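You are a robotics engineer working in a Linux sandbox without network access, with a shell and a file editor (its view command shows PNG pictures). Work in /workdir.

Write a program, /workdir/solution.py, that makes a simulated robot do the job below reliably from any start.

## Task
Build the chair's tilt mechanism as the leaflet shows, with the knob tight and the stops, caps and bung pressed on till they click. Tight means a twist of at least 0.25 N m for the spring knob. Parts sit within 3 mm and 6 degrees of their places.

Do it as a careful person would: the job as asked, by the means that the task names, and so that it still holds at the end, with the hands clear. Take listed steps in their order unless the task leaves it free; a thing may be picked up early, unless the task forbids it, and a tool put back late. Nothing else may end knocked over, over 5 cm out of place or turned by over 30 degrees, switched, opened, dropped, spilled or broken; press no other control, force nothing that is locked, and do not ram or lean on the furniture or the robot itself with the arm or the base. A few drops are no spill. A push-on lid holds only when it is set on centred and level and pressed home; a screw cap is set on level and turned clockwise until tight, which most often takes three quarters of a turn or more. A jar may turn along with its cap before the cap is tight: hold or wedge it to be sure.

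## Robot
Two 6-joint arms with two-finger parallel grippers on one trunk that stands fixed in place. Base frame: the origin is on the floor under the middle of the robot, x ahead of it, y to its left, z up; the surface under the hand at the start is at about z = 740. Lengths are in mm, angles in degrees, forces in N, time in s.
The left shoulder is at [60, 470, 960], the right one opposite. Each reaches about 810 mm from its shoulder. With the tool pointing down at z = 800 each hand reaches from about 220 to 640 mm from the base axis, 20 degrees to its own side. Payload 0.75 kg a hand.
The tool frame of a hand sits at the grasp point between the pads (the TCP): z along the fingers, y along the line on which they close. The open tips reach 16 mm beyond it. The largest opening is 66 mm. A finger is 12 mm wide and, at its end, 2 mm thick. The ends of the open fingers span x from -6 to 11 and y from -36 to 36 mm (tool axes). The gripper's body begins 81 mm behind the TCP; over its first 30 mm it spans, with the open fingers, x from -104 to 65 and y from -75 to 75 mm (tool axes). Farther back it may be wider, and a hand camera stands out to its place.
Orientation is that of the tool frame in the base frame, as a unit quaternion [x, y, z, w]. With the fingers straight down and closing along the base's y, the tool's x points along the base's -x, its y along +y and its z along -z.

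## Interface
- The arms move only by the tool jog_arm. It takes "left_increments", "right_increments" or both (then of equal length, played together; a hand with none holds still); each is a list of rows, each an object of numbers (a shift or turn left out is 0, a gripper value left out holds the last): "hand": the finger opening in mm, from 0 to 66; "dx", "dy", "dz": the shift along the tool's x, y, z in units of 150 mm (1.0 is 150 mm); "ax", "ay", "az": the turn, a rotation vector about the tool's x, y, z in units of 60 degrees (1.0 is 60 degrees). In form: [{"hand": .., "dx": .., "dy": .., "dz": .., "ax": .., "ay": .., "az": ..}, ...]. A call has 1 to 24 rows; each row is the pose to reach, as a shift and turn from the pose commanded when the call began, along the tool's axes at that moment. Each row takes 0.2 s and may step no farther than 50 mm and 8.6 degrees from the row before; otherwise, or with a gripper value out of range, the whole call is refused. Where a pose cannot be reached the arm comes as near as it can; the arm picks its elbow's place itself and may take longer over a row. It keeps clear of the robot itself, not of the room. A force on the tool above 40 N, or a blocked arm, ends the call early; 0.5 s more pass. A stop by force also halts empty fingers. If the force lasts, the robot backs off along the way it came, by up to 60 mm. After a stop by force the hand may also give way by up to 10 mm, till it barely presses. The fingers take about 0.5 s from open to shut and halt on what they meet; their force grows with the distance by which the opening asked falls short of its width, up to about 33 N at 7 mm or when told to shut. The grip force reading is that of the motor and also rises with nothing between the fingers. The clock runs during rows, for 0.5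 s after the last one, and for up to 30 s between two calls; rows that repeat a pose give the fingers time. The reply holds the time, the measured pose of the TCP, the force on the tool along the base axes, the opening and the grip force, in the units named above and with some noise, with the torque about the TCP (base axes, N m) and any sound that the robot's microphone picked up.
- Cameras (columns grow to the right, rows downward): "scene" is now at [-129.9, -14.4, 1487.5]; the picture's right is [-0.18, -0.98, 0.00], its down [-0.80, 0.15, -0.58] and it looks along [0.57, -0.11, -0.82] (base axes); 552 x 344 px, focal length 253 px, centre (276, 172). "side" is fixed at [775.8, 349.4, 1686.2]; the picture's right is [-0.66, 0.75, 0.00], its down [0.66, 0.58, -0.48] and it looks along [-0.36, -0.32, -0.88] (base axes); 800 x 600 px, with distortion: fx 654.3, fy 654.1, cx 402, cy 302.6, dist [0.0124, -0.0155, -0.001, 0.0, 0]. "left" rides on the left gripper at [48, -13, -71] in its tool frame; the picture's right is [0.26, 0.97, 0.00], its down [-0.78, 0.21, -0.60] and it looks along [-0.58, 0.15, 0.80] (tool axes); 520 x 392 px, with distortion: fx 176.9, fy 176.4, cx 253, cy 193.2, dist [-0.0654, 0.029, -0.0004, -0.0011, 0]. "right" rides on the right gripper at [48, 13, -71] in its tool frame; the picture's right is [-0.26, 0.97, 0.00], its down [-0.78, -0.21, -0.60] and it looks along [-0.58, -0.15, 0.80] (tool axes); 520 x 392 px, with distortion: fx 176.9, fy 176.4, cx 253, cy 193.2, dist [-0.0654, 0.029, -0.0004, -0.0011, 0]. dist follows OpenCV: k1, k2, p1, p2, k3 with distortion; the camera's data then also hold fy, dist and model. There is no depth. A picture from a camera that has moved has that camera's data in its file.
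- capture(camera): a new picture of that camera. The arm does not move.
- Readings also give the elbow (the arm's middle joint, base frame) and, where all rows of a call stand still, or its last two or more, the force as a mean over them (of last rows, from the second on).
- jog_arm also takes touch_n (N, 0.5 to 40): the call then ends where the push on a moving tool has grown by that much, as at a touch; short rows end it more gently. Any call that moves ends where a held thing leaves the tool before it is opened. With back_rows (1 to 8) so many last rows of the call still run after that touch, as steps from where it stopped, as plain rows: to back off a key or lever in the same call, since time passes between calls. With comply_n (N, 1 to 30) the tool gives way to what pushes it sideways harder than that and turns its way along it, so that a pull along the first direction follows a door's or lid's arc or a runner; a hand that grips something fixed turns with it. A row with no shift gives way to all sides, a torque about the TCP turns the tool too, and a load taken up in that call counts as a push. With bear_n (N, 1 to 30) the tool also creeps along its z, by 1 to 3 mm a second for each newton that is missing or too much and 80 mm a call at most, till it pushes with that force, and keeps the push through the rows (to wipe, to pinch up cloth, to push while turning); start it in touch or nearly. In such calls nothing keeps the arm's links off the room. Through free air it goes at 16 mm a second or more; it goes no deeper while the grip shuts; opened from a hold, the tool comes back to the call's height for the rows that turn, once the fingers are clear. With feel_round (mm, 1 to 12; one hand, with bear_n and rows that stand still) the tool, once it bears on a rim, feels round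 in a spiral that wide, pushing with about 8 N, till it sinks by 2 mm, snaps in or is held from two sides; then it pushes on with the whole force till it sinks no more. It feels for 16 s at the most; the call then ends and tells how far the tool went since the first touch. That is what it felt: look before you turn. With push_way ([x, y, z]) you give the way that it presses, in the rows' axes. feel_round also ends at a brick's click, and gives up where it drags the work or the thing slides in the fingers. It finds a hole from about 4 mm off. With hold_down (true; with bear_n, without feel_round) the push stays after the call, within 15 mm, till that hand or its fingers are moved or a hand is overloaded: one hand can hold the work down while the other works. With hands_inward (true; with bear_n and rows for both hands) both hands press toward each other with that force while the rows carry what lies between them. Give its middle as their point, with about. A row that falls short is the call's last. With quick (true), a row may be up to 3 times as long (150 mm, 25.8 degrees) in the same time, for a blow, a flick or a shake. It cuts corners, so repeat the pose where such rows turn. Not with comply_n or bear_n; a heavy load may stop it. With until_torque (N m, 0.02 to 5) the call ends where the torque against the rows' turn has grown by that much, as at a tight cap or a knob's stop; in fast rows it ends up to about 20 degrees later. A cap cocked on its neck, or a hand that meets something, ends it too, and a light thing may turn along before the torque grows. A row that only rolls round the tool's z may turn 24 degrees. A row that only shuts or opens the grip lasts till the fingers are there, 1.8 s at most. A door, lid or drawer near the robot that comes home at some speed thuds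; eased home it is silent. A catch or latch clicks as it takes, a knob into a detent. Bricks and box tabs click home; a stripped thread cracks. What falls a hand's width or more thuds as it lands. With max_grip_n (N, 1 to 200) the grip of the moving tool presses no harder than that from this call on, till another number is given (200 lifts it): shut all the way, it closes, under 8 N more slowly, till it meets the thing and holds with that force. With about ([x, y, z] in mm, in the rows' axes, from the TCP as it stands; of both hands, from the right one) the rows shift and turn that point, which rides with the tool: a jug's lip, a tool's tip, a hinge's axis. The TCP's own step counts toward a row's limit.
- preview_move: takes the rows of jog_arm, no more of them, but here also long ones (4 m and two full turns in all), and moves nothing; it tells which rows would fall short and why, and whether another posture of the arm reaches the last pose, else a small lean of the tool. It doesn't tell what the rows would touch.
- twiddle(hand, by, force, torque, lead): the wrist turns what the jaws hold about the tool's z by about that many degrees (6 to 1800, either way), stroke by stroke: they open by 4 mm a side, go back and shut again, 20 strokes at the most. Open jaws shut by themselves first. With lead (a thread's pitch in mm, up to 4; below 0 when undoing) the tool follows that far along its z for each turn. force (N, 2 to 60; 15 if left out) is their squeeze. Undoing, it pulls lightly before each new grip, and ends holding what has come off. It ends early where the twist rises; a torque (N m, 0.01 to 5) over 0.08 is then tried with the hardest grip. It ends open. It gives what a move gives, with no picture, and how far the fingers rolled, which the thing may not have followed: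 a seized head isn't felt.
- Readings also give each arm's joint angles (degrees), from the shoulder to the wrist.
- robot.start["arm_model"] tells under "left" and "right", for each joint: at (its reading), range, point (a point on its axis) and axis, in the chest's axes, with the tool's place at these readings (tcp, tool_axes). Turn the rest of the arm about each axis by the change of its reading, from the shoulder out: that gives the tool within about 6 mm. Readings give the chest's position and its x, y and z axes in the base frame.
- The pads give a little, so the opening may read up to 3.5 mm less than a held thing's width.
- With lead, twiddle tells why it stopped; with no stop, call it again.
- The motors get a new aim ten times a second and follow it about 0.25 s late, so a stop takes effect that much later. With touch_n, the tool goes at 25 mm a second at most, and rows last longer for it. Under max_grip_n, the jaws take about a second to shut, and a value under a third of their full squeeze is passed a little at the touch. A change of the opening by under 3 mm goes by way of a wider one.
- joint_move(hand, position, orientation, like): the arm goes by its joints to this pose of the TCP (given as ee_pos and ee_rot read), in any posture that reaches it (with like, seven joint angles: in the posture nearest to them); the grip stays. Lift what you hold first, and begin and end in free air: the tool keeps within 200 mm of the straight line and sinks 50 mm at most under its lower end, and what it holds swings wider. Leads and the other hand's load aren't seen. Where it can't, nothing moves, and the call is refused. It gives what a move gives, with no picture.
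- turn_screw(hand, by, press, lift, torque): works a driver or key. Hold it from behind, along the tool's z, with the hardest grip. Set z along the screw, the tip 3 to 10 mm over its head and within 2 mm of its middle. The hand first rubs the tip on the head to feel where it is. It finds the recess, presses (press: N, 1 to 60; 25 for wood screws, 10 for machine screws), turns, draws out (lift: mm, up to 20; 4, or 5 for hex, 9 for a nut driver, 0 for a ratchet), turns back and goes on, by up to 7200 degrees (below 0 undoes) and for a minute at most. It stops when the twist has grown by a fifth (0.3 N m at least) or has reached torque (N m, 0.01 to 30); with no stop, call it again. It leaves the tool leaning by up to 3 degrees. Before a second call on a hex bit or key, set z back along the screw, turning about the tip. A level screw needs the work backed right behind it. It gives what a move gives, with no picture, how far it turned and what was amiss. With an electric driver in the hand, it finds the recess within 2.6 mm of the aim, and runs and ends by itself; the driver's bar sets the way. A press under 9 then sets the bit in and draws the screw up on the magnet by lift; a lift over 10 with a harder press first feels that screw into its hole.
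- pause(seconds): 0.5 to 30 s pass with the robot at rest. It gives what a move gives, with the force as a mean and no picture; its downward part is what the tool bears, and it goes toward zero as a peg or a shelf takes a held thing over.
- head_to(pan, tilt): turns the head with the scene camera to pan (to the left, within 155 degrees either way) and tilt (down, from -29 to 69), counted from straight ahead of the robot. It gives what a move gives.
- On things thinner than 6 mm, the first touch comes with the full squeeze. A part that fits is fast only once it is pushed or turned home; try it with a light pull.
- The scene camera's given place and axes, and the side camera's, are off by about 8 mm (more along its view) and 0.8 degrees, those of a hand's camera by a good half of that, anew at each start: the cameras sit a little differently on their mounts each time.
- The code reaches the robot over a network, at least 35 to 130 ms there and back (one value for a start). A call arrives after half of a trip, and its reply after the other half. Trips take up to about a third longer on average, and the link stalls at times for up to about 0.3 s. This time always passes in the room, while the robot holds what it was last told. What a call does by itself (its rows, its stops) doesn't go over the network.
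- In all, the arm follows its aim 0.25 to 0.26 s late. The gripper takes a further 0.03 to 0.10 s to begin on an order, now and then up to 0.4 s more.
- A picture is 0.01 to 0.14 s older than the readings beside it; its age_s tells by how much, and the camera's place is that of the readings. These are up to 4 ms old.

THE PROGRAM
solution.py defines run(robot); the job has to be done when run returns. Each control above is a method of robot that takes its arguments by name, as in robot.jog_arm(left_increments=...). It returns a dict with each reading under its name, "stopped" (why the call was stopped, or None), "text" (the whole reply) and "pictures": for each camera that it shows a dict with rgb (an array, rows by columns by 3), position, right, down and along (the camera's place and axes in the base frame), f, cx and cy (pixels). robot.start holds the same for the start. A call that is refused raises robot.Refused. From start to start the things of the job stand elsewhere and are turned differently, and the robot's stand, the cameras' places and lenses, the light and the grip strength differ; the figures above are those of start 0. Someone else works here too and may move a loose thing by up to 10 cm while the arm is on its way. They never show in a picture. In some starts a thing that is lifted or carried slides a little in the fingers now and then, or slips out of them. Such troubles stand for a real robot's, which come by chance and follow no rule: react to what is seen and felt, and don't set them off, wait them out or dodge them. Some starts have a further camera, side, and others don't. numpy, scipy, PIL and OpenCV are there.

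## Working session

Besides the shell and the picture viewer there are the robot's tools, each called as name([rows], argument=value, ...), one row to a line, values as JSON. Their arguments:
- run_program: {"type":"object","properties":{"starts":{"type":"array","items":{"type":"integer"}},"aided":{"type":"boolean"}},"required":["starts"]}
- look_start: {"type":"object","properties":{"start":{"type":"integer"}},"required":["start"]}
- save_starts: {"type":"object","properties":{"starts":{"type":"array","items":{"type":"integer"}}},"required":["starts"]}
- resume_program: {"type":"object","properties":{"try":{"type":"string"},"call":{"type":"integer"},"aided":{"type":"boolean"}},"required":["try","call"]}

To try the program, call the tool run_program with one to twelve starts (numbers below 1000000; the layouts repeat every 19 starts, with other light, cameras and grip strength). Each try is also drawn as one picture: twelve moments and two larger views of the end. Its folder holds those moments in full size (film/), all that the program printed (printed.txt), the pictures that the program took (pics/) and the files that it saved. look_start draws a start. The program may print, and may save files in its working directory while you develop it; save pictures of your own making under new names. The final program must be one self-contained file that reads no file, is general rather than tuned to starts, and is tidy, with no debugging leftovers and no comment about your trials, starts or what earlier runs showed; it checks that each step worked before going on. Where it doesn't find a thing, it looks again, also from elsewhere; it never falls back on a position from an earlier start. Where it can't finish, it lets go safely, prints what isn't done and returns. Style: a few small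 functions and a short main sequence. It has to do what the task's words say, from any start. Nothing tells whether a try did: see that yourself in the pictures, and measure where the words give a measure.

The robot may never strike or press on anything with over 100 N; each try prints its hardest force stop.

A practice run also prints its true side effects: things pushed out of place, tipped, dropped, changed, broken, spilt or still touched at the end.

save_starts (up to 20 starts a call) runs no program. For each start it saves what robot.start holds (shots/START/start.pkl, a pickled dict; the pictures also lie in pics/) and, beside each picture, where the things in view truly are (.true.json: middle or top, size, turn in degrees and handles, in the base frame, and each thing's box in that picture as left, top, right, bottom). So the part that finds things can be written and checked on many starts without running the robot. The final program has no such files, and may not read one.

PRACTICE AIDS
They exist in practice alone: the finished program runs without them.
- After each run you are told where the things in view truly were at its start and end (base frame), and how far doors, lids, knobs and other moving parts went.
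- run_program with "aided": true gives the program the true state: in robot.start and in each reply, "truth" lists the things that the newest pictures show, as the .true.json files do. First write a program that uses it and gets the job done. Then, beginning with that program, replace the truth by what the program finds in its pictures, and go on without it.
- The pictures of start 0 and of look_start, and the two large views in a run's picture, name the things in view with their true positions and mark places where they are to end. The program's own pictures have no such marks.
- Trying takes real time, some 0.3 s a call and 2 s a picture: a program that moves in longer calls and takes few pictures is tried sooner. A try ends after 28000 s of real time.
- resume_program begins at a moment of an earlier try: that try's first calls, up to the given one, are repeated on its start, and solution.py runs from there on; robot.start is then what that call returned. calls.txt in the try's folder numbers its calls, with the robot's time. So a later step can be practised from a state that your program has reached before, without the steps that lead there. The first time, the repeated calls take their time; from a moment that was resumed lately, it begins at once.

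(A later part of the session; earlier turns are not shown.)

```bash
cd /workdir; cat src/hands.py src/plan.py
```

```text
from plan import *

SLIDES = np.array([to_pose(v) for v in grid(np.arange(-9, 9.1, 1.5), [0], np.arange(-9, 9.1, 1.5), [0], np.arange(-20, 21, 4), [0])])


class Bench:
    """The arms, and what is known of the things on the table. Fitted parts have their places in the plate's frame."""

    def __init__(self, robot):
        self.robot, self.sounds = robot, []
        self.arms = [Arm(robot, hand, self.sounds) for hand in ("left", "right")]
        self.plate = self.table = self.site = self.last = None
        self.loose, self.fitted, self.stands, self.zone, self.doubts = [], [], [], [], []

    def work(self):
        return [(MODELS["plate"], self.plate)] + [(MODELS[p.name], self.plate @ p.place) for p in self.fitted]

    def things(self, but=None):
        return self.work() + [(MODELS[p.name], p.place) for p in self.loose if p is not but and p.place is not None]

    def scenery(self, but=None):
        return self.table.bodies + self.things(but)

    def obstacles(self, but=None):
        stands = [s for s in self.stands if but is None or but.place is None or clearance(but.middle()[None], s) > 12]
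        return [GROUND] + stands + self.scenery(but)

    def other(self, arm):
        return self.arms[arm is self.arms[0]]

    def nearest(self, point):
        """The arms, the one nearer to the point first."""
        return sorted(self.arms, key=lambda arm: arm.distance(point))

    def relock(self, arm, view, held=()):
        """Finds the plate anew in a picture, near where it was or else farther off."""
        other, C, found = self.other(arm), inv(view.place), []
        fixed = view.seen([*held, (hand_model(other.gap), other.true())])
        level = flat(*self.plate[:2, 3], heading_of(self.plate[:, 0]), TABLE)

        def others(T):
            return fixed + [(MODELS[p.name], T @ p.place) for p in self.fitted]

        for doubt, step, twist in ((6, 3, 3), (32, 4, 20), (110, 6, 28)):
            steps = np.arange(-doubt, doubt + 0.1, step)
            moves = C @ level @ np.array([flat(*g) for g in grid(steps, steps, np.linspace(-twist, twist, 5 if twist < 5 else 15))])
            T = moves[np.argmax(scan(view, (MODELS["plate"], C @ level), others(C @ level), moves, step, 2 * step))]
            x, _, ((good, count),) = fit([(view, MODELS["plate"], lambda x: T @ to_pose(x), lambda x: others(T @ to_pose(x)))],
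                                         (6, 6, 1.5, 0.6, 0.6, 3), (12, 8, 5, 3, 2, 2)[doubt < 10:])
            found.append((good / (count + 10), view.place @ T @ to_pose(x)))
            say('   plate', to_vector(inv(level) @ found[-1][1]), good, count)
            if found[-1][0] > 0.66:
                break
        share, plate = max(found, key=lambda f: f[0] - 0.1 * (f is not found[0]))
        if share < 0.4:
            raise Trouble("the plate is not to be seen")
        self.plate = plate


def noted(arm, view, items): #dbg
    C = inv(view.place) #dbg
    arm.robot.notes.append((arm.robot.n - 1, arm.hand, arm.mount, view.gap, [(n, C @ T) for n, T in items])) #dbg


class Brace:
    """Shut fingers that hold the plate down."""

    def __init__(self, bench, arm, spots, keep_off):
        bodies, self.arm = bench.obstacles() + keep_off, arm

        def cost(spot, heading, pitch):
            T = fingertip_pose(apply(bench.plate, spot), heading, pitch)
            cost = strain(arm, T) + strain(arm, pose(70 * Z) @ T) + abs(pitch) / 10
            return cost if cost == np.inf else cost + crowding(pose(5 * Z) @ T, 10, bodies)

        least, spot, heading, pitch = min((cost(s, h, p), s, h, p) for s in spots for h in range(0, 360, 30) for p in range(-30, 45, 15))
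        say('brace', arm.hand, round(least, 1), spot, heading, pitch)
        if least == np.inf:
            raise Trouble("the plate cannot be held down")
        arm.travel(fingertip_pose(apply(bench.plate, spot) + 70 * Z, heading, pitch), 0)
        bench.relock(arm, arm.look())
        T, arm.busy = fingertip_pose(apply(bench.plate, spot), heading, pitch), self
        arm.move(pose(10 * Z) @ T, within=2.5)
        arm.move(pose(-1.5 * Z) @ T, trust=0, step=4)
        arm.push(-16 * Z, arm.q, (3.3, 0, 16), steps=5)

    def let_go(self):
        self.arm.relax()
        self.arm.busy = None
        self.arm.retreat(50 * Z)


class Hold:
    """A part in a hand, and the seat on the plate that it is brought to."""

    def __init__(self, bench, arm, part):
        self.bench, self.arm, self.part, self.kind = bench, arm, part, part.kind
        self.spot, self.lead, self.seat = part.kind.spot, 0 * Z, None

    def close(self, place):
        """Shuts the fingers on the part, which they draw to their middle."""
        held = inv(self.arm.true()) @ place
        spot = apply(held, self.spot) * (1, 0, 1)
        self.held = self.taken = pose(spot, frame(held[:3, 2] * (1, 0, 1), held[:3, 0])) @ pose(-self.spot)
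        self.arm.grip(0)
        self.arm.jog([self.arm.aim] * 2)
        self.width, self.arm.busy = self.arm.gap, self

    def gripping(self):
        return 0.5 * self.kind.width < self.arm.gap < self.width + 5

    def levered(self):
        """Whether a part that is held beside its axis has caught on something and prises the fingers apart."""
        return self.spot[:2].any() and self.arm.gap > self.width + 0.5

    def clicked(self):
        return self.kind.clicks and self.bench.sounds[-1:] == ["snap"]

    def let_go(self):
        self.arm.relax()
        self.arm.grip(min(max(self.width, self.kind.width) + 12, 66))
        self.arm.busy = None
        self.arm.retreat(-45 * self.arm.true()[:3, 2])

    def place(self):
        return self.arm.true() @ self.held

    def goal(self):
        return self.bench.plate @ self.seat

    def offset(self):
        """How far the part's leading point is from where it belongs, along the axes of the seat."""
        return apply(inv(self.goal()) @ self.place(), self.lead) - self.lead

    def tool(self, out, aside=(0, 0)):
        """The tool pose that has the part so far out of its seat."""
        return self.goal() @ pose((*aside, out)) @ inv(self.held)

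    def sight(self):
        """Looks again at the plate and at the part in the fingers."""
        arm, bench, name = self.arm, self.bench, self.part.name
        view, tool = arm.look(), arm.true()
        if not self.gripping():
            raise Trouble("the %s has slipped out" % name)
        bench.relock(arm, view, [(MODELS[name], self.place())])
        about, work = pose(apply(tool @ self.taken, self.spot), tool[:3, :3]), bench.work()
        place = adjust(name, tool @ self.taken, [view], work, (1.2, 0.5, 1.2, 0.5, 1.0, 0.5), about)[0]
        say('   held', *adjust.last, likeness(name, place, [view], work))
        if likeness(name, place, [view], work)[0] < 0.3:
            moves = about @ SLIDES @ inv(about)
            slid = moves[np.argmax(likeness(name, tool @ self.taken, [view], work, moves))] @ tool @ self.taken
            slid = adjust(name, slid, [view], work, (1.2, 0.5, 1.2, 0.5, 2.0, 0.5), about)[0]
            say('SLID?', to_vector(inv(about) @ slid @ inv(tool @ self.taken) @ about), likeness(name, slid, [view], work))
            if likeness(name, slid, [view], work)[0] > 0.6:
                place, self.taken = slid, inv(tool) @ slid
        self.held = inv(tool) @ place
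        verify(bench, self)
        noted(arm, view, [(name, place), ('plate', bench.plate)] + [(p.name, bench.plate @ p.place) for p in bench.fitted])

    def note(self, label): #dbg
        say('    ', label, self.offset(), [l[:60] for l in extra(self.arm.reply)], '#%d' % self.arm.robot.n) #dbg

    def offer(self, seat):
        """Brings the part before its seat, looking first from above and then from close by."""
        self.seat, out = seat, self.kind.entry + 12
        self.bench.sounds.clear()
        above = pose(max(848 - apply(self.goal() @ pose(out * Z), corners(self.part.name))[:, 2].min(), 0) * Z)
        self.arm.travel(above @ self.tool(out))
        self.sight()
        if above[2, 3] > 20 and not self.kind.support:
            self.arm.move(above @ self.tool(out), within=3)
        self.arm.move(self.tool(out))
        self.line_up(out - 6, (0, 0))
        self.sight()

    def line_up(self, out, aside):
        first = [self.arm.reach(self.tool(out + 2, self.offset()[:2]))]
        self.arm.land(self.tool(out, aside), -self.goal()[:3, 2], apply(self.held, self.lead), first)
        self.note('L')

    def urge(self, step, force, aside, sway=(0, 0)):
        """Aims a step farther in from where the part is, and adds a push along the way in."""
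        axes = self.goal()[:3, :3]
        q = self.arm.reach(self.tool(self.offset()[2] - step, np.add(aside, sway)))
        self.arm.push(-force * axes[:, 2], q, apply(self.held, self.lead), axes @ (*sway, -step))
        self.note('u%d' % force)
        return self.offset()

    def drive(self, to, limit, least=2):
        """Pushes the part in to a depth; where it sticks, pushes harder and wiggles. Returns its track.

        Without a least force it only feels its way and yields to the sides; else it keeps its line.
        """
        track, force, step, stuck = [self.offset()], least, 2.5, 0
        line, give = track[0][:2], -0.4 if least else 0.5
        while track[-1][2] > to and force <= limit and not self.clicked() and not self.levered():
            last = track[-1]
            sway = 1.2 * (stuck > 2) * turn(Z, 120 * stuck)[:2, 0]
            at = self.urge(min(step, max(last[2] - to + 0.5, 1.5)), force, line + give * (last[:2] - line), sway)
            if at[2] > 6:
                self.bench.sounds.clear()
            line = line + 0.3 * (at[:2] - line) * (force > 0 == least)
            if last[2] - at[2] > max(0.6 * step, 1.2):
                force, step, stuck = max(force - 2, least), min(1.5 * step + 1, 8 if least else 2.5), 0
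            elif last[2] - at[2] > 0.6:
                force, step, stuck = max(force, 2), 1.5, 0
            else:
                force, step, stuck = force + (0.7 if 1 < stuck < 6 else 2), 1, stuck + 1
            track.append(at)
        return np.array(track)

    def enter(self, edge, centre=(0, 0)):
        """Tries the likeliest spots round the centre till the part is past a rim that it meets so far out."""
        steps, ends, drift = grid(*[np.arange(-6, 6.1, 0.3)] * 2), [], np.zeros(2)
        ray = unit(self.goal()[:3, 3] + edge * self.goal()[:3, 2] - (self.arm.true() @ self.arm.mount)[:3, 3]) @ self.goal()[:3, :2]
        doubt = (1.15 + np.linalg.norm(self.lead[:2]) / 100) ** 2 * np.eye(2) + 1.6 ** 2 * np.outer(ray, ray)
        spots, past = steps + centre, max(edge - 4.5 - np.linalg.norm(self.spot[:2]) / 22, 3.5)
        for _ in range(16):
            chance = np.exp(-0.5 * (steps @ np.linalg.inv(doubt) * steps).sum(1))
            for end in ends:
                sunk = end[-1, 2] < max(e[-1, 2] for e in ends) - 0.8 and not self.spot[:2].any()
                near = np.exp(-np.linalg.norm(spots[:, None] - end[-1 if sunk else 0:, :2], axis=2).min(1) ** 4)
                chance *= 1 + (2 if sunk else -0.85) * near
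            goal = spots[np.argmax(cv2.GaussianBlur(chance.reshape(41, 41), (0, 0), 2.5))]
            self.line_up(edge + 2.5, goal - drift)
            track = self.drive(past, 5 if self.spot[:2].any() else 6.5, 0)
            if self.levered():
                track = track[:1 + np.argmax(track[:, 2] < edge - 2)]
                track[:, 2] = np.maximum(track[:, 2], edge)
            if self.clicked() or (track[-1, 2] <= past and np.linalg.norm(track[-1, :2] - centre) < 6):
                self.lead = self.spot
                return
            ends.append(track[track[:, 2] < track[-1, 2] + 1])
            drift += 0.4 * np.clip(ends[-1][0, :2] - goal, -2, 2)
        raise Trouble("the %s does not go in" % self.part.name)

    def slide(self, to):
        """Pushes the part on to a depth; where it is held up well short of that, searches for the way past."""
        for _ in range(4):
            track = self.drive(to, self.kind.force)
            caught = self.levered()
            self.arm.relax()
            self.sight()
            self.note('seen')
            if self.clicked() or (self.offset()[2] < max(to, 0) + 5 and not caught):
                return
            self.enter(track[-2:][0, 2] if caught else self.offset()[2], track[0, :2] / 2)
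        raise Trouble("the %s does not go home" % self.part.name)

    def press(self):
        """Presses on the end of the part with the shut fingertips till it clicks."""
        tool, end, forces = self.tool(0), corners(self.part.name)[:, 2].max() * Z, (2, 5, 9, 13, 17, 21)
        tip = 3.3 - 5 * np.clip(3 * tool[:3, 0] @ self.goal()[:3, 2], -1, 1), 0, 16
        finger = Hold(self.bench, self.arm, self.part)
        finger.seat, finger.spot, finger.lead = self.seat, end, end
        finger.held = pose(tip) @ inv(pose(apply(self.goal(), end), tool[:3, :3])) @ self.goal()
        self.arm.move(finger.tool(12), 0)
        finger.line_up(5, (0, 0))
        before = self.clicked()
        for force in forces[:3] if before else forces:
            finger.urge(np.clip(finger.offset()[2], 1, 4), force, (0, 0))
            if self.clicked() and not before:
                break
        self.arm.relax()
        self.arm.move(finger.tool(12))
        self.arm.move(finger.tool(12) @ pose(-35 * Z), 50)

    def shift_grip(self, spot):
        """Lets the rod lie in its hole and takes it again farther back."""
        self.arm.relax()
        self.arm.grip(34)
        place = self.place()
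        self.arm.move(pose(place[:3, :3] @ (spot - self.spot)) @ self.arm.true(), within=1.2, step=10)
        self.spot = self.lead = spot
        self.close(place)

    def resume(self):
        """Takes hold of the fitted part again."""
        self.arm.travel(self.tool(0) @ pose(-60 * Z), self.width + 14)
        self.bench.relock(self.arm, self.arm.look())
        self.arm.move(self.tool(0) @ pose(-12 * Z), within=2)
        self.arm.move(self.tool(0), within=1.5, step=5)
        self.close(self.goal())
        self.drive(-3, 4)

    def sits(self):
        """Looks whether the part that was let go is in its seat."""
        name, view = self.part.name, self.arm.look()
        self.bench.relock(self.arm, view)
        work = [body for body in self.bench.work() if not np.allclose(body[1], self.goal())]
        place = adjust(name, self.goal(), [view], work, (1.5, 1.5, 2, 0.5, 0.5, 0.5), self.goal())[0]
        miss = (inv(self.goal()) @ place)[:3, 3]
        say('   seated', *adjust.last, likeness(name, place, [view], work))
        noted(self.arm, view, [(name, place), ('plate', self.bench.plate)] + [(p.name, self.bench.plate @ p.place) for p in self.bench.fitted[:-1]])
        return np.linalg.norm(miss[:2]) < 3 and miss[2] < 4 and likeness(name, place, [view], work)[0] > 0.15

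    def withdraw(self):
        """Draws the part out of the work, if it is in it."""
        if self.seat is not None and np.linalg.norm(self.offset()[:2]) < 12:
            self.arm.relax()
            self.arm.retreat(max(self.kind.entry + 10 - self.offset()[2], 1) * self.goal()[:3, 2])
        self.seat = None

    def set_down(self, place):
        """Lowers the part till it rests, and lets go."""
        T = place @ inv(self.held)
        self.arm.travel(pose(40 * Z) @ T)
        self.arm.move(pose(8 * Z) @ T, within=2.5, step=12)
        self.arm.move(pose(-2.5 * Z) @ T, trust=0, step=3)
        self.part.place = self.place()
        self.let_go()


def take(bench, part, plan):
    """Looks at the part twice on the way in, grips it and lifts it."""
    arm, name, kind, bodies = plan.arm, part.name, part.kind, bench.scenery(part)
    say('take', name, arm.hand, round(plan.cost, 1), part.middle(), to_vector(plan.grasp))
    opening, sway, part.sure = min(kind.width + 12, 66), 1 if abs(part.place[2, 2]) > 0.99 or name in HOMES else 4, False
    lookouts = [part.place @ plan.grasp @ pose((0, aside, -60)) for aside in (35, -35, 0)]
    costs = [strain(arm, T) + crowding(T, 66, bench.obstacles()) for T in lookouts[:2]] + [8]
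    arm.travel(lookouts[np.argmin(costs)], 66)
    views, moves = [arm.look()], shifts(18)
    place = moves[np.argmax(likeness(name, part.place, views, bodies, moves, 2))] @ part.place
    place = adjust(name, place, views, bodies, (4, 4, 1.5, sway, sway, 4))[0]
    say('   first', apply(place, middle(name)) - part.middle(), *adjust.last, likeness(name, place, views, bodies))
    noted(arm, views[-1], [(name, place)])
    if likeness(name, place, views, bodies)[0] < 0.35:
        raise Trouble("the %s is not where it was" % name)
    arm.move(place @ plan.grasp @ pose(-30 * Z), opening, 2)
    views.append(arm.look())
    part.place = adjust(name, place, views, bodies, (4, 4, 3, sway, sway, 4))[0]
    say('   second', *adjust.last, likeness(name, part.place, views, bodies))
    noted(arm, views[-1], [(name, part.place)])
    verify(bench, part)
    hold, T = Hold(bench, arm, part), part.place @ plan.grasp
    arm.move(T @ pose(-10 * Z), within=2)
    for higher in (0, 2, 4):
        arm.move(pose(higher * Z) @ T, within=1.5, step=5)
        hold.close(part.place)
        say('   grasp', to_vector(inv(T) @ arm.true()), arm.gap)
        if arm.gap < kind.width + 2:
            break
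        arm.grip(opening)
    if abs(arm.gap - kind.width) > 3.5:
        hold.let_go()
        raise Trouble("the %s was not gripped well" % name)
    arm.retreat(35 * Z)
    return hold


def clear_hands(bench, arm):
    """Has both hands let go of the work, and sends the other one out of this one's way."""
    for each in bench.arms:
        if each.busy:
            each.busy.let_go()
    bench.other(arm).park()
from find import *

GROUND = ([box((0, 1200), (-900, 900), (TABLE - 30, TABLE), "")], np.eye(4))


class Part:
    """A part with its pose, if it was found; sure tells whether that pose can be gone by."""

    def __init__(self, name, place, sure=False):
        self.name, self.kind, self.place, self.sure = name, KINDS[name], place, sure

    def middle(self):
        return apply(self.place, middle(self.name))


class Plan:
    """An arm, its grasp in the part's frame, and the pose that it brings the part to."""

    def __init__(self, cost, arm, grasp, goal):
        self.cost, self.arm, self.grasp, self.goal = cost, arm, grasp, goal


def grasp(name, spin, lean, short=0):
    """The tool's pose in the part's frame. The knob is held on the wrist's axis, the others between the tips."""
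    kind = KINDS[name]
    return pose(kind.spot, tool_axes(spin, lean)) @ pose((0 if name == "knob" else -3.3, 0, kind.beyond - 16 - short))


def strain(arm, T):
    """How awkward a pose is for the arm; infinite if it is out of reach."""
    q = arm.posture(T)
    if q is None:
        return np.inf
    beyond = 30 - q[4], abs(q[3]) - 70, abs(q[5]) - 150, 50 - q[2], q[1] - 56, 30 - arm.leeway(T)
    return np.sum(np.maximum(beyond, 0) / (12, 30, 12, 10, 2, 3))


def crowding(T, openings, bodies):
    """How near the hand comes to the bodies; infinite if it meets one."""
    points = apply(T, hand_shell(openings))
    gaps = np.array([clearance(points, body) for body in bodies])
    return np.inf if gaps.min() < -0.5 else np.sum(6 * np.exp(-gaps / 3.5))


def ways_to_hold(arm, name, place, opening, bodies, clear_of, leans):
    """For each (spin, lean) with which the arm can hold the part there and get clear: its cost, and how short it must be."""
    kind, ways = KINDS[name], {}
    bodies = [b for b in bodies if clearance(apply(place, kind.spot)[None], b, 190) < 190]
    first = 0 if kind.spins or abs(place[2, 2]) > 0.999 else heading_of(place[2])
    for spin in (0, 180) if kind.spins else first + np.arange(0, 360, 15):
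        for lean in leans:
            T = place @ grasp(name, spin, lean)
            cost = 8 * abs(T[2, 1]) + strain(arm, T) if T[2, 2] < -0.55 and abs(T[2, 1]) < 0.55 else np.inf
            cost += strain(arm, clear_of(T)) if cost < np.inf else 0
            for short in np.arange(0, kind.beyond, 2) if cost < np.inf else ():
                crowd = crowding(T @ pose(-short * Z), (kind.width, opening), bodies)
                if crowd < np.inf:
                    ways[spin, lean] = cost + crowd + short, short
                    break
    return ways


def pairings(arm, part, goal, rise, bodies, leans, slack):
    """All ways to take the part and have it at the goal, where it may be askew by the slack."""
    kind = part.kind
    puts = ways_to_hold(arm, part.name, goal, kind.width + 8, bodies, lambda T: pose(rise) @ T, leans)
    picks = ways_to_hold(arm, part.name, part.place, min(kind.width + 12, 66), bodies, lambda T: T @ pose(-60 * Z),
                         {wrapped(lean + more) for _, lean in puts for more in range(-slack, slack + 1, 5)})
    return [(a + b + abs(wrapped(lean - lean2)) / 8, spin, lean, max(short, short2), spin2, lean2)
            for (spin, lean), (a, short) in picks.items() for (spin2, lean2), (b, short2) in puts.items()
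            if abs(wrapped(lean - lean2)) <= slack and (not kind.spins or (spin2 - spin) % 360 in kind.spins)]


def plan_fitting(arm, part, goal, bodies):
    """The best way to take the part and fit it with this arm, or None."""
    kind = part.kind
    out = kind.stage[0] if kind.stage else 0
    ways = pairings(arm, part, goal @ pose(out * Z), (kind.entry + 12 - out) * goal[:3, 2], bodies, set(kind.leans), 0)
    if not ways:
        return None
    cost, spin, lean, short, spin2, _ = min((way[0] + abs(way[2] - kind.leans[0]) / 12, *way[1:]) for way in ways)
    return Plan(cost, arm, grasp(part.name, spin, lean, short), goal @ flat(0, 0, spin2 - spin))


def plan_laying(arm, part, rest, bodies):
    """The best way to take the part and let it come to this rest, or None."""
    ways = pairings(arm, part, rest, 45 * Z, bodies, range(-180, 180, 10), 20)
    if not ways:
        return None
    cost, spin, lean, short, spin2, lean2 = min(ways)
    G, points = grasp(part.name, spin, lean, short), corners(part.name)
    goal = rest @ grasp(part.name, spin2, lean2, short) @ inv(G)
    return Plan(cost, arm, G, pose((apply(rest, points)[:, 2].min() - apply(goal, points)[:, 2].min()) * Z) @ goal)


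def fingertip_pose(point, heading, pitch):
    return pose(point, tool_axes(heading, pitch)) @ pose((-3.3, 0, -16))
```

```bash
cd /workdir; cat src/arm.py src/parts.py
```

```text
from parts import *
def say(*a): #dbg
    with open("out.txt", "a") as f: print(*a, file=f) #dbg
import re
from scipy.optimize import least_squares

JOINTS = [0, 1, 3, 4, 5, 6]
PLAY = np.array([0.26, 0.68, 0.42, 0.1, 0.1, 0.2])
SAFE = 910.0
SAG = np.array([0, 0.55, 0, 0, 0, 0])
STIFFNESS = np.array([78, 190, 212, 44, 66, 25.0])


class Trouble(Exception):
    """Something did not go as planned."""


def gap_between(A, B):
    """Shift and turn from A to B along the base axes."""
    return np.r_[B[:3, 3] - A[:3, 3], Rotation.from_matrix(B[:3, :3] @ A[:3, :3].T).as_rotvec(degrees=True)]


def between(A, B, share):
    d = gap_between(A, B) * share
    return pose(A[:3, 3] + d[:3], to_pose(d)[:3, :3] @ A[:3, :3])


class Chain:
    """An arm's kinematics; joint angles are in degrees."""

    def __init__(self, start, hand):
        model, chest = start["arm_model"][hand], np.array(start["chest position"])
        self.at, self.range = np.array(model["at"])[JOINTS], np.array(model["range"])[JOINTS]
        self.points, self.axes = np.array(model["point"])[JOINTS] + chest, unit(np.array(model["axis"])[JOINTS])
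        self.tool = pose(model["tcp"] + chest, Rotation.from_matrix(np.transpose(model["tool_axes"])).as_matrix())

    def place(self, q):
        """The tool's pose, and how it changes with each joint."""
        turns = Rotation.from_rotvec(self.axes * (q - self.at)[:, None], degrees=True).as_matrix()
        R, p, axes, points = np.eye(3), np.zeros(3), np.zeros((6, 3)), np.zeros((6, 3))
        for k, (step, axis, point) in enumerate(zip(turns, self.axes, self.points)):
            axes[k], points[k] = R @ axis, R @ point + p
            R, p = R @ step, p + R @ (point - step @ point)
        T = pose(p, R) @ self.tool
        return T, np.vstack([np.radians(np.cross(axes, T[:3, 3] - points)).T, axes.T])

    def solve(self, T, q):
        """The joint angles near q that give the pose T, or None."""
        q = np.array(q, float)
        for _ in range(30):
            now, J = self.place(q)
            miss = gap_between(now, T)
            if np.abs(miss).max() < 0.005:
                inside = np.all((q > self.range[:, 0] + 3) & (q < self.range[:, 1] - 3))
                return q if inside else None
            step = np.linalg.solve(J.T @ J + 1e-4 * np.eye(6), J.T @ miss)
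            q += step * min(1, 25 / np.abs(step).max())
        return None

    def posture(self, T):
        """Joint angles for the pose T with the elbow up and the wrist bent down, or None."""
        upper, fore, hand = (np.linalg.norm(b - a) for a, b in ((self.points[1], self.points[2]),
                             (self.points[2], self.points[4]), (self.points[4], self.tool[:3, 3])))
        wrist = T[:3, 3] - hand * T[:3, 2] - self.points[1]
        far = np.linalg.norm(wrist)
        if not 150 < far < upper + fore - 5:
            return None
        slope = np.degrees(np.arccos(wrist[2] / far))
        lift = np.degrees(np.arccos((upper ** 2 + far ** 2 - fore ** 2) / (2 * upper * far)))
        drop = np.degrees(np.arccos((fore ** 2 + far ** 2 - upper ** 2) / (2 * fore * far)))
        shoulder = slope - lift - np.degrees(np.arccos(unit(self.points[2] - self.points[1])[2])) + self.at[1]
        q = np.array([np.degrees(np.arctan2(wrist[1], wrist[0])) * self.axes[0, 2], shoulder, slope + drop - shoulder, 0, 0, 0])
        straight, J = self.place(q)
        F = frame(J[3:, 3], np.cross(J[3:, 4], J[3:, 3]))
        q[3:] = Rotation.from_matrix(F.T @ T[:3, :3] @ straight[:3, :3].T @ F).as_euler("ZYZ", degrees=True)
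        q[5] *= np.sign(J[3:, 3] @ J[3:, 5])
        return self.solve(T, q) if q[4] > 12 and abs(q[3]) < 135 else None


def tool_axes(heading, pitch):
    """Fingers that close level, the camera's side toward the heading, and the tips swung that way by pitch."""
    return turn(Z, heading) @ turn(Y, -pitch) @ np.diag([1.0, -1, -1])


class Arm:
    """One arm with its hand camera. Poses are true ones, as far as the readings' errors are known."""

    def __init__(self, robot, hand, sounds):
        self.robot, self.hand, self.side, self.sounds = robot, hand, 1 if hand == "left" else -1, sounds
        self.chain = Chain(robot.start, hand)
        self.read(robot.start)
        self.mount = inv(self.chain.place(self.q)[0]) @ View(robot.start["pictures"][hand]).place
        self.aim, self.error, self.white, self.busy, self.wall = self.q + SAG, np.zeros(9), np.ones(3), None, 640

    def read(self, reply):
        self.reply, self.gap = reply, reply[self.hand + "_finger_gap"]
        q = np.array(reply[self.hand + "_joint angles"])[JOINTS]
        told = pose(reply[self.hand + "_ee_pos"], Rotation.from_quat(reply[self.hand + "_ee_rot"]).as_matrix())
        now, J = self.chain.place(q)
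        self.q = q + np.linalg.solve(J.T @ J + 0.3 * np.eye(6), J.T @ gap_between(now, told))

    def true(self, q=None, error=None):
        q, error = self.q if q is None else q, self.error if error is None else error
        return pose(error[6:]) @ self.chain.place(q + error[:6])[0]

    def solve(self, T, near):
        q = self.chain.solve(pose(-self.error[6:]) @ T, near + self.error[:6])
        return None if q is None else q - self.error[:6]

    def reach(self, T):
        q = self.solve(T, self.q)
        if q is None:
            raise Trouble("a pose is out of reach")
        return q

    def leeway(self, T):
        """How far the hand and the wrist stay from a wall beside the table, and from the robot's own front."""
        return min(self.wall - (apply(T, HAND_BOUNDS)[:, 1] * self.side).max(), max(T[0, 3] - 240, T[2, 3] - 865))

    def posture(self, T):
        q = self.chain.posture(pose(-self.error[6:]) @ T) if self.leeway(T) > 0 else None
        return None if q is None else q - self.error[:6]

    def listen(self, reply):
        """Notes the sounds of parts that click on or come off."""
        self.sounds += re.findall(r"\b(snap|pop)\b", reply["text"])
        return reply

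    def jog(self, aims, grip=None, **options):
        """Commands these joint angles, one row each; tells whether they ran through without a stop on torque."""
        back = inv(self.chain.place(self.aim)[0])
        rows = [to_vector(back @ self.chain.place(q)[0]) / (150, 150, 150, 60, 60, 60) for q in aims]
        rows = [dict(zip(("dx", "dy", "dz", "ax", "ay", "az"), map(float, row))) for row in rows]
        if grip is not None:
            rows[0]["hand"] = float(grip)
        self.read(self.listen(self.robot.jog_arm(**{self.hand + "_increments": rows}, **options)))
        short = "out of reach" in self.reply["text"] and np.abs(self.q + SAG - aims[-1]).max() > 2
        stopped = self.reply["stopped"] or (short and "out of reach")
        self.aim = self.q + SAG if stopped else np.array(aims[-1])
        if stopped and not (options and "torque" in stopped):
            raise Trouble("the %s arm was stopped: %s" % (self.hand, stopped))
        return not stopped

    def follow(self, path, grip=None, trust=0.7):
        """Runs along joint angles, leading each joint by its friction, and learns from where it ends."""
        aims, last, lead = [], self.q, self.aim - self.q - SAG
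        for q in path:
            moves = np.clip((np.abs(q - last) - 0.02) / 0.06, 0, 1)
            lead = moves * np.sign(q - last) * PLAY + (1 - moves) * np.clip(lead, -PLAY, PLAY)
            aims.append(q + SAG + lead)
            last = q
        aims = self.subdivide([self.aim] + aims)
        for k in range(0, len(aims), 20):
            rows = aims[k:k + 20]
            self.jog(rows + rows[-1:] * (k + 20 >= len(aims)), grip)
        self.aim = self.aim + trust * (self.q - path[-1])

    def subdivide(self, aims):
        out = []
        for a, b in zip(aims, aims[1:]):
            d = gap_between(self.chain.place(a)[0], self.chain.place(b)[0])
            n = int(max(np.linalg.norm(d[:3]) / 44, np.linalg.norm(d[3:]) / 7.6, np.abs(b - a).max() / 12)) + 1
            out += [a + (b - a) * (k + 1) / n for k in range(n)]
        return out

    def line(self, T, step):
        """Joint angles along the straight way to T, as far as the arm can go, and whether that is all the way."""
        path, A = [self.q], self.true()
        d = gap_between(A, T)
        n = int(max(np.linalg.norm(d[:3]) / step, np.linalg.norm(d[3:]) / 6)) + 1
        for k in range(n):
            q = self.solve(between(A, T, (k + 1) / n), path[-1])
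            if q is None or np.abs(q - path[-1]).max() > 45:
                break
            path.append(q)
        return path, len(path) > n

    def move(self, T, grip=None, within=None, step=30.0, trust=0.7):
        """Goes straight to T, and corrects until it is within so many mm; tells whether the way was free."""
        miss = np.inf
        for _ in range(5):
            path, whole = self.line(T, step)
            if not whole:
                raise Trouble("a pose is out of reach")
            self.follow(path[1:], grip, trust)
            miss, before = np.linalg.norm(gap_between(self.true(), T) * (1, 1, 1, 0.5, 0.5, 0.5)), miss
            if within is None or miss < within:
                break
            if miss > max(5, 0.8 * before):
                say('   BLOCKED', gap_between(self.true(), T), '#%d' % self.robot.n)
                self.relax()
                return False
        return True

    def retreat(self, shift):
        """Goes off by this shift, and upward where the arm cannot."""
        T = pose(shift) @ self.true()
        path = self.line(T, 10)[0]
        self.follow(path + self.climb(path[-1], T[2, 3])[1:])

    def land(self, T, way, at=(0, 0, 0), first=()):
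        """Comes up to T along the way, each joint from one side, till this point of the tool lands well."""
        q = self.reach(T)
        back = self.reach(pose(-4 * way) @ T) - q
        back = np.sign(back) * np.maximum(np.abs(back), 0.3)
        for _ in range(4):
            self.follow([*first, q + back, q + back, q + back / 2, q])
            miss, first = apply(self.true(), at) - apply(T, at), ()
            say('  land', miss)
            if np.linalg.norm(miss - way * (miss @ way) / 2) < 1:
                break

    def roll(self, by, step, **options):
        """Turns the last joint alone."""
        shares = np.linspace(0, by, int(abs(by) / step) + 2)[1:]
        return self.jog([self.aim + (0, 0, 0, 0, 0, share) for share in shares], **options)

    def travel(self, T, grip=None, height=SAFE):
        """Goes up, over by its joints, and down to T."""
        end = self.posture(T)
        if end is None:
            raise Trouble("a pose is out of reach")
        rise, sink = self.climb(self.q, height), self.climb(end, height)
        over = np.linspace(rise[-1], sink[-1], int(np.abs(rise[-1] - sink[-1]).max() / 6) + 2)[1:]
        for q in over[:-1]:
            while self.true(q)[2, 3] < height - 15:
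                q[1] -= 1
        self.follow(rise[1:] + list(over) + sink[-2::-1], grip)

    def climb(self, q, height):
        """Joint angles from q up to a height: straight as far as the arm reaches, then by the shoulder."""
        path = [q]
        while self.true(path[-1])[2, 3] < height - 1:
            T = self.true(path[-1])
            q = self.solve(pose(Z * min(30, height - T[2, 3])) @ T, path[-1])
            smooth = q is not None and np.abs(q - path[-1]).max() < 20
            path.append(q if smooth else path[-1] - (0, 2.5, 0, 0, 0, 0))
        return path

    def push(self, force, q, at=(0, 0, 10), way=None, steps=3):
        """Leans the soft joints beyond the angles q so far that a point of the tool pushes with this force.

        Each joint is also led by its friction, for a move along the way.
        """
        T, J = self.chain.place(q)
        levers = np.degrees(J[:3]) + np.cross(J[3:].T, T[:3, :3] @ at).T
        lean = np.degrees(levers.T @ force / 1000 / STIFFNESS)
        rates = np.linalg.solve(J.T @ J + 1e-3 * np.eye(6), J[:3].T @ unit(force if way is None else way))
        aim = q + SAG + lean + PLAY * np.clip(rates / 0.015, -1, 1)
        self.jog(self.subdivide(list(np.linspace(self.aim, aim, steps + 1))) + [aim])

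    def relax(self):
        self.push(np.zeros(3), self.q, steps=2)

    def grip(self, opening):
        self.jog([self.aim], opening)

    def look(self):
        """A picture, with the joint angles and the opening that go with it."""
        view = View(self.listen(self.robot.capture(camera=self.hand))["pictures"][self.hand])
        view.q, view.gap = self.q, self.gap
        return self.situate(view)

    def situate(self, view):
        look_of.cache_clear()
        view.place, view.white, view.maps = self.true(view.q) @ self.mount, self.white, {}
        view.veils = [(FINGERS[s], inv(self.mount) @ pose(Y * s * view.gap / 2)) for s in (-1, 1)] + [RAIL]
        return view

    def outward(self, spot):
        return heading_of(spot - self.chain.points[1])

    def distance(self, spots):
        """How far the spots are from the shoulder, seen from above."""
        return np.linalg.norm(spots[..., :2] - self.chain.points[1, :2], axis=-1)

    def viewpoint(self, spot, heading, pitch, distance):
        """The tool pose from which the camera has the spot ahead of the fingers."""
        R = tool_axes(heading, pitch)
        return pose(spot - R @ (self.mount[:3, 3] + Z * distance), R)

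    def park(self, grip=None):
        T = pose((360, 400 * self.side, 960), tool_axes(-120 * self.side, 0))
        if grip is not None or np.linalg.norm(gap_between(T, self.true())) > 30:
            self.travel(T, grip)

    def fit_mount(self, views):
        """Finds how the camera sits on the hand from the outlines of the fingers."""
        fingers = {s: finger_model(s, "finger") for s in (-1, 1)}
        shifts, score = grid(*[np.arange(-13.5, 14, 1.5)] * 3), 0
        for view in views[:3]:
            for s in (-1, 1):
                T = inv(self.mount) @ pose(Y * s * view.gap / 2)
                moves = np.tile(T, (len(shifts), 1, 1))
                moves[:, :3, 3] -= shifts @ T[:3, :3].T
                score = score + scan(view, (fingers[s], T), [], moves, 2.5)
        first, nominal = shifts[np.argmax(score)], self.mount

        def mount(x):
            return pose(x[:3]) @ nominal @ to_pose(np.r_[0, 0, 0, x[3:]])

        def finger(view, s):
            return lambda x: inv(mount(x)) @ pose(Y * s * view.gap / 2)

        scenes = [(v, fingers[s], finger(v, s), lambda x, v=v, s=s: [(FINGERS[-s], finger(v, -s)(x))])
                  for v in views for s in (-1, 1)]
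        x = fit(scenes, (8, 8, 8, 0.3, 0.3, 0.3), (5, 3, 2, 2), np.r_[first, 0, 0, 0], 1.5)[0]
        self.mount = mount(x)
from edge import *

TABLE, TRAY, CRADLE = 740.0, 752.0, 776.0
PEGS = [(-19, -72, 0), (19, -72, 0), (12, 90, 0)]
PIVOT, STUD = np.array([0, -10, 30.0]), np.array([0, 46, 0.0])


def plate_model():
    solids = [box((-75, 75), (-110, 110), (0, 4), "dark"), Rod(4.8, 4, 58, "veil", STUD),
              Rod(5, 58, 91, "steel", STUD), Rod((5, 4), 91, 92, "steel", STUD)]
    solids += [Rod(4, 0, 4, None, (x, y, 0)) for x in (-60, 60) for y in (-95, 95)]
    solids += [Rod(2.5, 11.5, 11.8, "steel", peg) for peg in PEGS]
    for x in (-1, 1):
        solids += [box((31.3 * x, 45.1 * x), (-26, 6), (4, 19), "dark"),
                   Rod(16, 31.3 * x, 45.1 * x, "dark", PIVOT, X), Rod(8.3, 31.3 * x, 45.1 * x, None, PIVOT, X)]
    return solids


def rocker_model():
    barrel, socket = (0, -56, 14), (0, -107, 0)
    return [box((-30, 30), (-132, -68.4), (0, 28), "steel"), box((-26, 26), (-68.4, 54), (0, 7), "steel"),
            Rod(13.8, -30, 30, "steel", barrel, X), Rod(18, 28, 50, "steel", socket), Rod(14, 28, 50, None, socket),
            Rod(5.8, 0, 7, None), box((-30, 30), (-112, -104), (10, 18), None), Rod(5.2, -30, 30, None, barrel, X)]


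def cap_model(radius, height, bore, paint):
    return [Rod((radius - 0.7, radius), 0, 0.7, paint), Rod(radius, 0.7, height - 0.9, paint),
            Rod((radius, radius - 0.9), height - 0.9, height, paint), Rod(bore, 0, height - 4, None)]


def finger_model(side, paint):
    wedge = [(x, y, 16) for x in (8.5, -1.6) for y in (0, 0.3)] + grid((19.9, -17.4), (3.9, 21.4), (-36,)).tolist()
    root = [(x, y, z) for y in (4, 24.5) for x, z in ((20, -36), (-17.4, -36), (27, -56), (21, -80), (-22, -80), (-22, -52))]
    return [Block(np.multiply(wedge, (1, side, 1)), paint), Block(np.multiply(root, (1, side, 1)), "veil"),
            Rod(13.5, 4.5 * side, 24.5 * side, "veil", (14.8, 0, -51.2), Y)]


MODELS = {
    "plate": plate_model(),
    "rocker": rocker_model(),
    "stop": cap_model(8.6, 12, 2.6, "yellow"),
    "bush": [Rod((7.1, 7.85), 0, 1, "white"), Rod(7.85, 1, 14, "white"), Rod(11.85, 14, 22, "white"), Rod(5.2, 0, 22, None)],
    "pin": [Rod((3.4, 4.9), 0, 3, "brass"), Rod(4.9, 3, 122, "brass"), Rod(9.55, 122, 137, "brass")],
    "pin cap": cap_model(10.1, 18, 5.2, "red"),
    "lever": [Rod((2.6, 3.6), 0, 2, "steel"), Rod(3.6, 2, 152, "steel"), Rod(6.5, 73, 77, "steel"),
              box((-6, 6), (-15.3, 15.3), (151, 198), "dark")],
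    "lever cap": cap_model(8.1, 18, 3.8, "blue"),
    "seat": [Rod(18.4, 0, 6.5, "brass"), Rod(10.2, 6.5, 12, "brass"), Rod(5.5, 0, 12, None)],
    "spring": [Rod((13.9, 15.1), 0, 1.7, "green"), Rod(15.1, 1.7, 42.3, "green"), Rod((15.1, 13.9), 42.3, 44, "green"),
               Rod(11.5, 0, 44, None)],
    "washer": [Rod(18.2, 0, 5, "white"), Rod(5.8, 0, 5, None)],
    "knob": [Rod(23.7, 0, 27, "dark"), Rod((22.3, 19.7), 27, 32, "dark")],
    "bung": [Rod(13.7, 0, 13, "orange"), Rod(18, 13, 25, "orange")],
}
FINGERS = {side: finger_model(side, "veil") for side in (-1, 1)}
RAIL = ([box((-40, 40), (8, 30), (5, 10), "veil")], np.eye(4))


def corners(name):
    return np.vstack([apply(s.place, s.corners) for s in MODELS[name] if s.paint])


def middle(name):
    return (corners(name).min(0) + corners(name).max(0)) / 2


def skin(name):
    """Points all over the part."""
    return np.vstack([apply(s.place, s.edges(1000 * X, 8)[:, :3]) for s in MODELS[name] if s.paint])


def shell(low, high, step):
    """Points on the walls between two level rectangles, each given as (x from, x to, y from, y to, z)."""
    points = []
    for x0, x1, y0, y1, z in np.linspace(low, high, int(abs(high[4] - low[4]) / step) + 2):
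        xs, ys = (np.linspace(a, b, int(abs(b - a) / step) + 2) for a, b in ((x0, x1), (y0, y1)))
        points += [grid(xs, (y0, y1), (z,)), grid((x0, x1), ys, (z,))]
    return np.unique(np.vstack(points), axis=0)


FINGER_SHELL = np.vstack([shell((-1.6, 8.5, 0, 2, 16), (-17.4, 20, 3.9, 21.4, -36), 4),
                          shell((-22, 28, 4, 24.5, -42), (-22, 28, 4, 24.5, -80), 7)])
BODY_SHELL = np.vstack([shell((-35, 35, -75, 75, -81), (-35, 35, -75, 75, -150), 14),
                        shell((-104, -35, -25, 25, -103), (-104, -35, -25, 25, -150), 14),
                        shell((30, 66, -35, 35, -66), (30, 66, -35, 35, -110), 12),
                        grid(np.arange(-35, 36, 7), np.linspace(-75, 75, 22), [-81]),
                        grid(np.linspace(-104, -35, 11), np.linspace(-25, 25, 8), [-103]),
                        grid(np.linspace(30, 66, 6), np.arange(-35, 36, 7), [-66])])


HAND_BOUNDS = np.vstack([grid((-35, 35), (-75, 75), (-81, -150)), grid((-104, 66), (-30, 30), (-100, -150)),
                         grid((-45, 45), (-45, 45), (-170, -230))])


def hand_model(opening):
    fingers = [Block(s.corners + side * opening / 2 * Y, "veil") for side in (-1, 1) for s in FINGERS[side][:2]]
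    return fingers + [box((-35, 35), (-75, 75), (-210, -81), "veil"), box((-104, -35), (-25, 25), (-150, -103), "veil"),
                      box((30, 66), (-35, 35), (-110, -66), "veil")]


def hand_shell(openings):
    finger = np.vstack([FINGER_SHELL + Y * opening / 2 for opening in np.ravel(openings)])
    return np.vstack([finger, finger * (1, -1, 1), BODY_SHELL])


class Kind:
    """How a part is handled. It goes in along its -z, with the end at its origin first.

    spot: where the pads take it; width: its width there; beyond: how far the tips pass that spot;
    entry: how far from its place it meets the rim that it must pass; force: the hardest push that it may need;
    leans: the angles between tool and part for fitting it, the best one first; tilts: how it can rest;
    support: what the other hand does meanwhile; spins: the turns about its z that leave it the same, if it is
    not round; stage: how far from its place a rod is taken anew, and where; bore: whether it has a blind hole;
    aim: where the search for the way in begins.
    """

    def __init__(self, spot, width, beyond, entry, force, leans, tilts,
                 support=None, spins=None, stage=None, bore=False, clicks=False, aim=(0, 0)):
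        self.spot, self.width, self.beyond, self.entry, self.force = np.array(spot, float), width, beyond, entry, force
        self.leans, self.tilts, self.support, self.spins, self.stage, self.bore = leans, tilts, support, spins, stage, bore
        self.clicks, self.aim = clicks, aim


DOWN, LEVEL = (15, 0, 5, 10, 20, 25, 30, 35), (-55, -45, -50, -60, -65)
KINDS = {
    "stop": Kind((0, 0, 8), 17, 4.5, 8, 6, DOWN, (0, 90), bore=True, clicks=True),
    "rocker": Kind((0, -107, 41), 36, 9, 76, 8, DOWN, (0,), spins=(0,), aim=(-0.5, -1.7)),
    "bush": Kind((0, 0, 21), 23.7, 4, 13.5, 8, LEVEL, (0, 82, 180), "brace"),
    "pin": Kind((0, 0, 80), 10, 5, 122, 8, (-50, *LEVEL), (88,), "back", stage=(54, 132)),
    "pin cap": Kind((0, 0, 13), 20, 3, 15, 8, LEVEL, (0, 90), "back", bore=True, clicks=True),
    "lever": Kind((0, 0, 55), 7, 5, 74.5, 8, (-50, *LEVEL), (89,), "brace", spins=(0, 180), stage=(32, 90)),
    "lever cap": Kind((0, 0, 13), 16, 2, 14.5, 8, LEVEL, (0, 90), "back", bore=True, clicks=True),
    "seat": Kind((0, 0, 4.5), 37, 3, 69, 6, DOWN, (0, 180)),
    "spring": Kind((0, 0, 30), 30.5, 10, 8.5, 6, DOWN, (0, 90)),
    "washer": Kind((0, 0, 3), 36.4, 3.5, 18.5, 6, DOWN, (0,)),
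    "knob": Kind((0, 0, 23), 47, 9, 14, 4, (0,), (0, 90), bore=True),
    "bung": Kind((0, 0, 20), 36, 4.5, 13, 6, DOWN, (0, 65, 180), clicks=True),
}


def sideways(x, y, side):
    return pose((x, y, PIVOT[2]), frame(side * X, Z))


STEPS = [("stop", pose(np.add(peg, 4 * Z))) for peg in PEGS] + [
    ("rocker", pose(STUD + 16 * Z)),
    ("bush", sideways(31.1, PIVOT[1], 1)),
    ("bush", sideways(-31.1, PIVOT[1], -1)),
    ("pin", sideways(-69, PIVOT[1], 1)),
    ("pin cap", sideways(-53.1, PIVOT[1], -1)),
    ("lever", sideways(44.5, -62, -1)),
    ("lever cap", sideways(30, -62, 1)),
    ("seat", pose(STUD + 23 * Z)),
    ("spring", pose(STUD + 29.5 * Z)),
    ("washer", pose(STUD + 73.5 * Z)),
    ("knob", pose(STUD + 78.5 * Z)),
    ("bung", pose(PIVOT + (0, -51, 23))),
]
```

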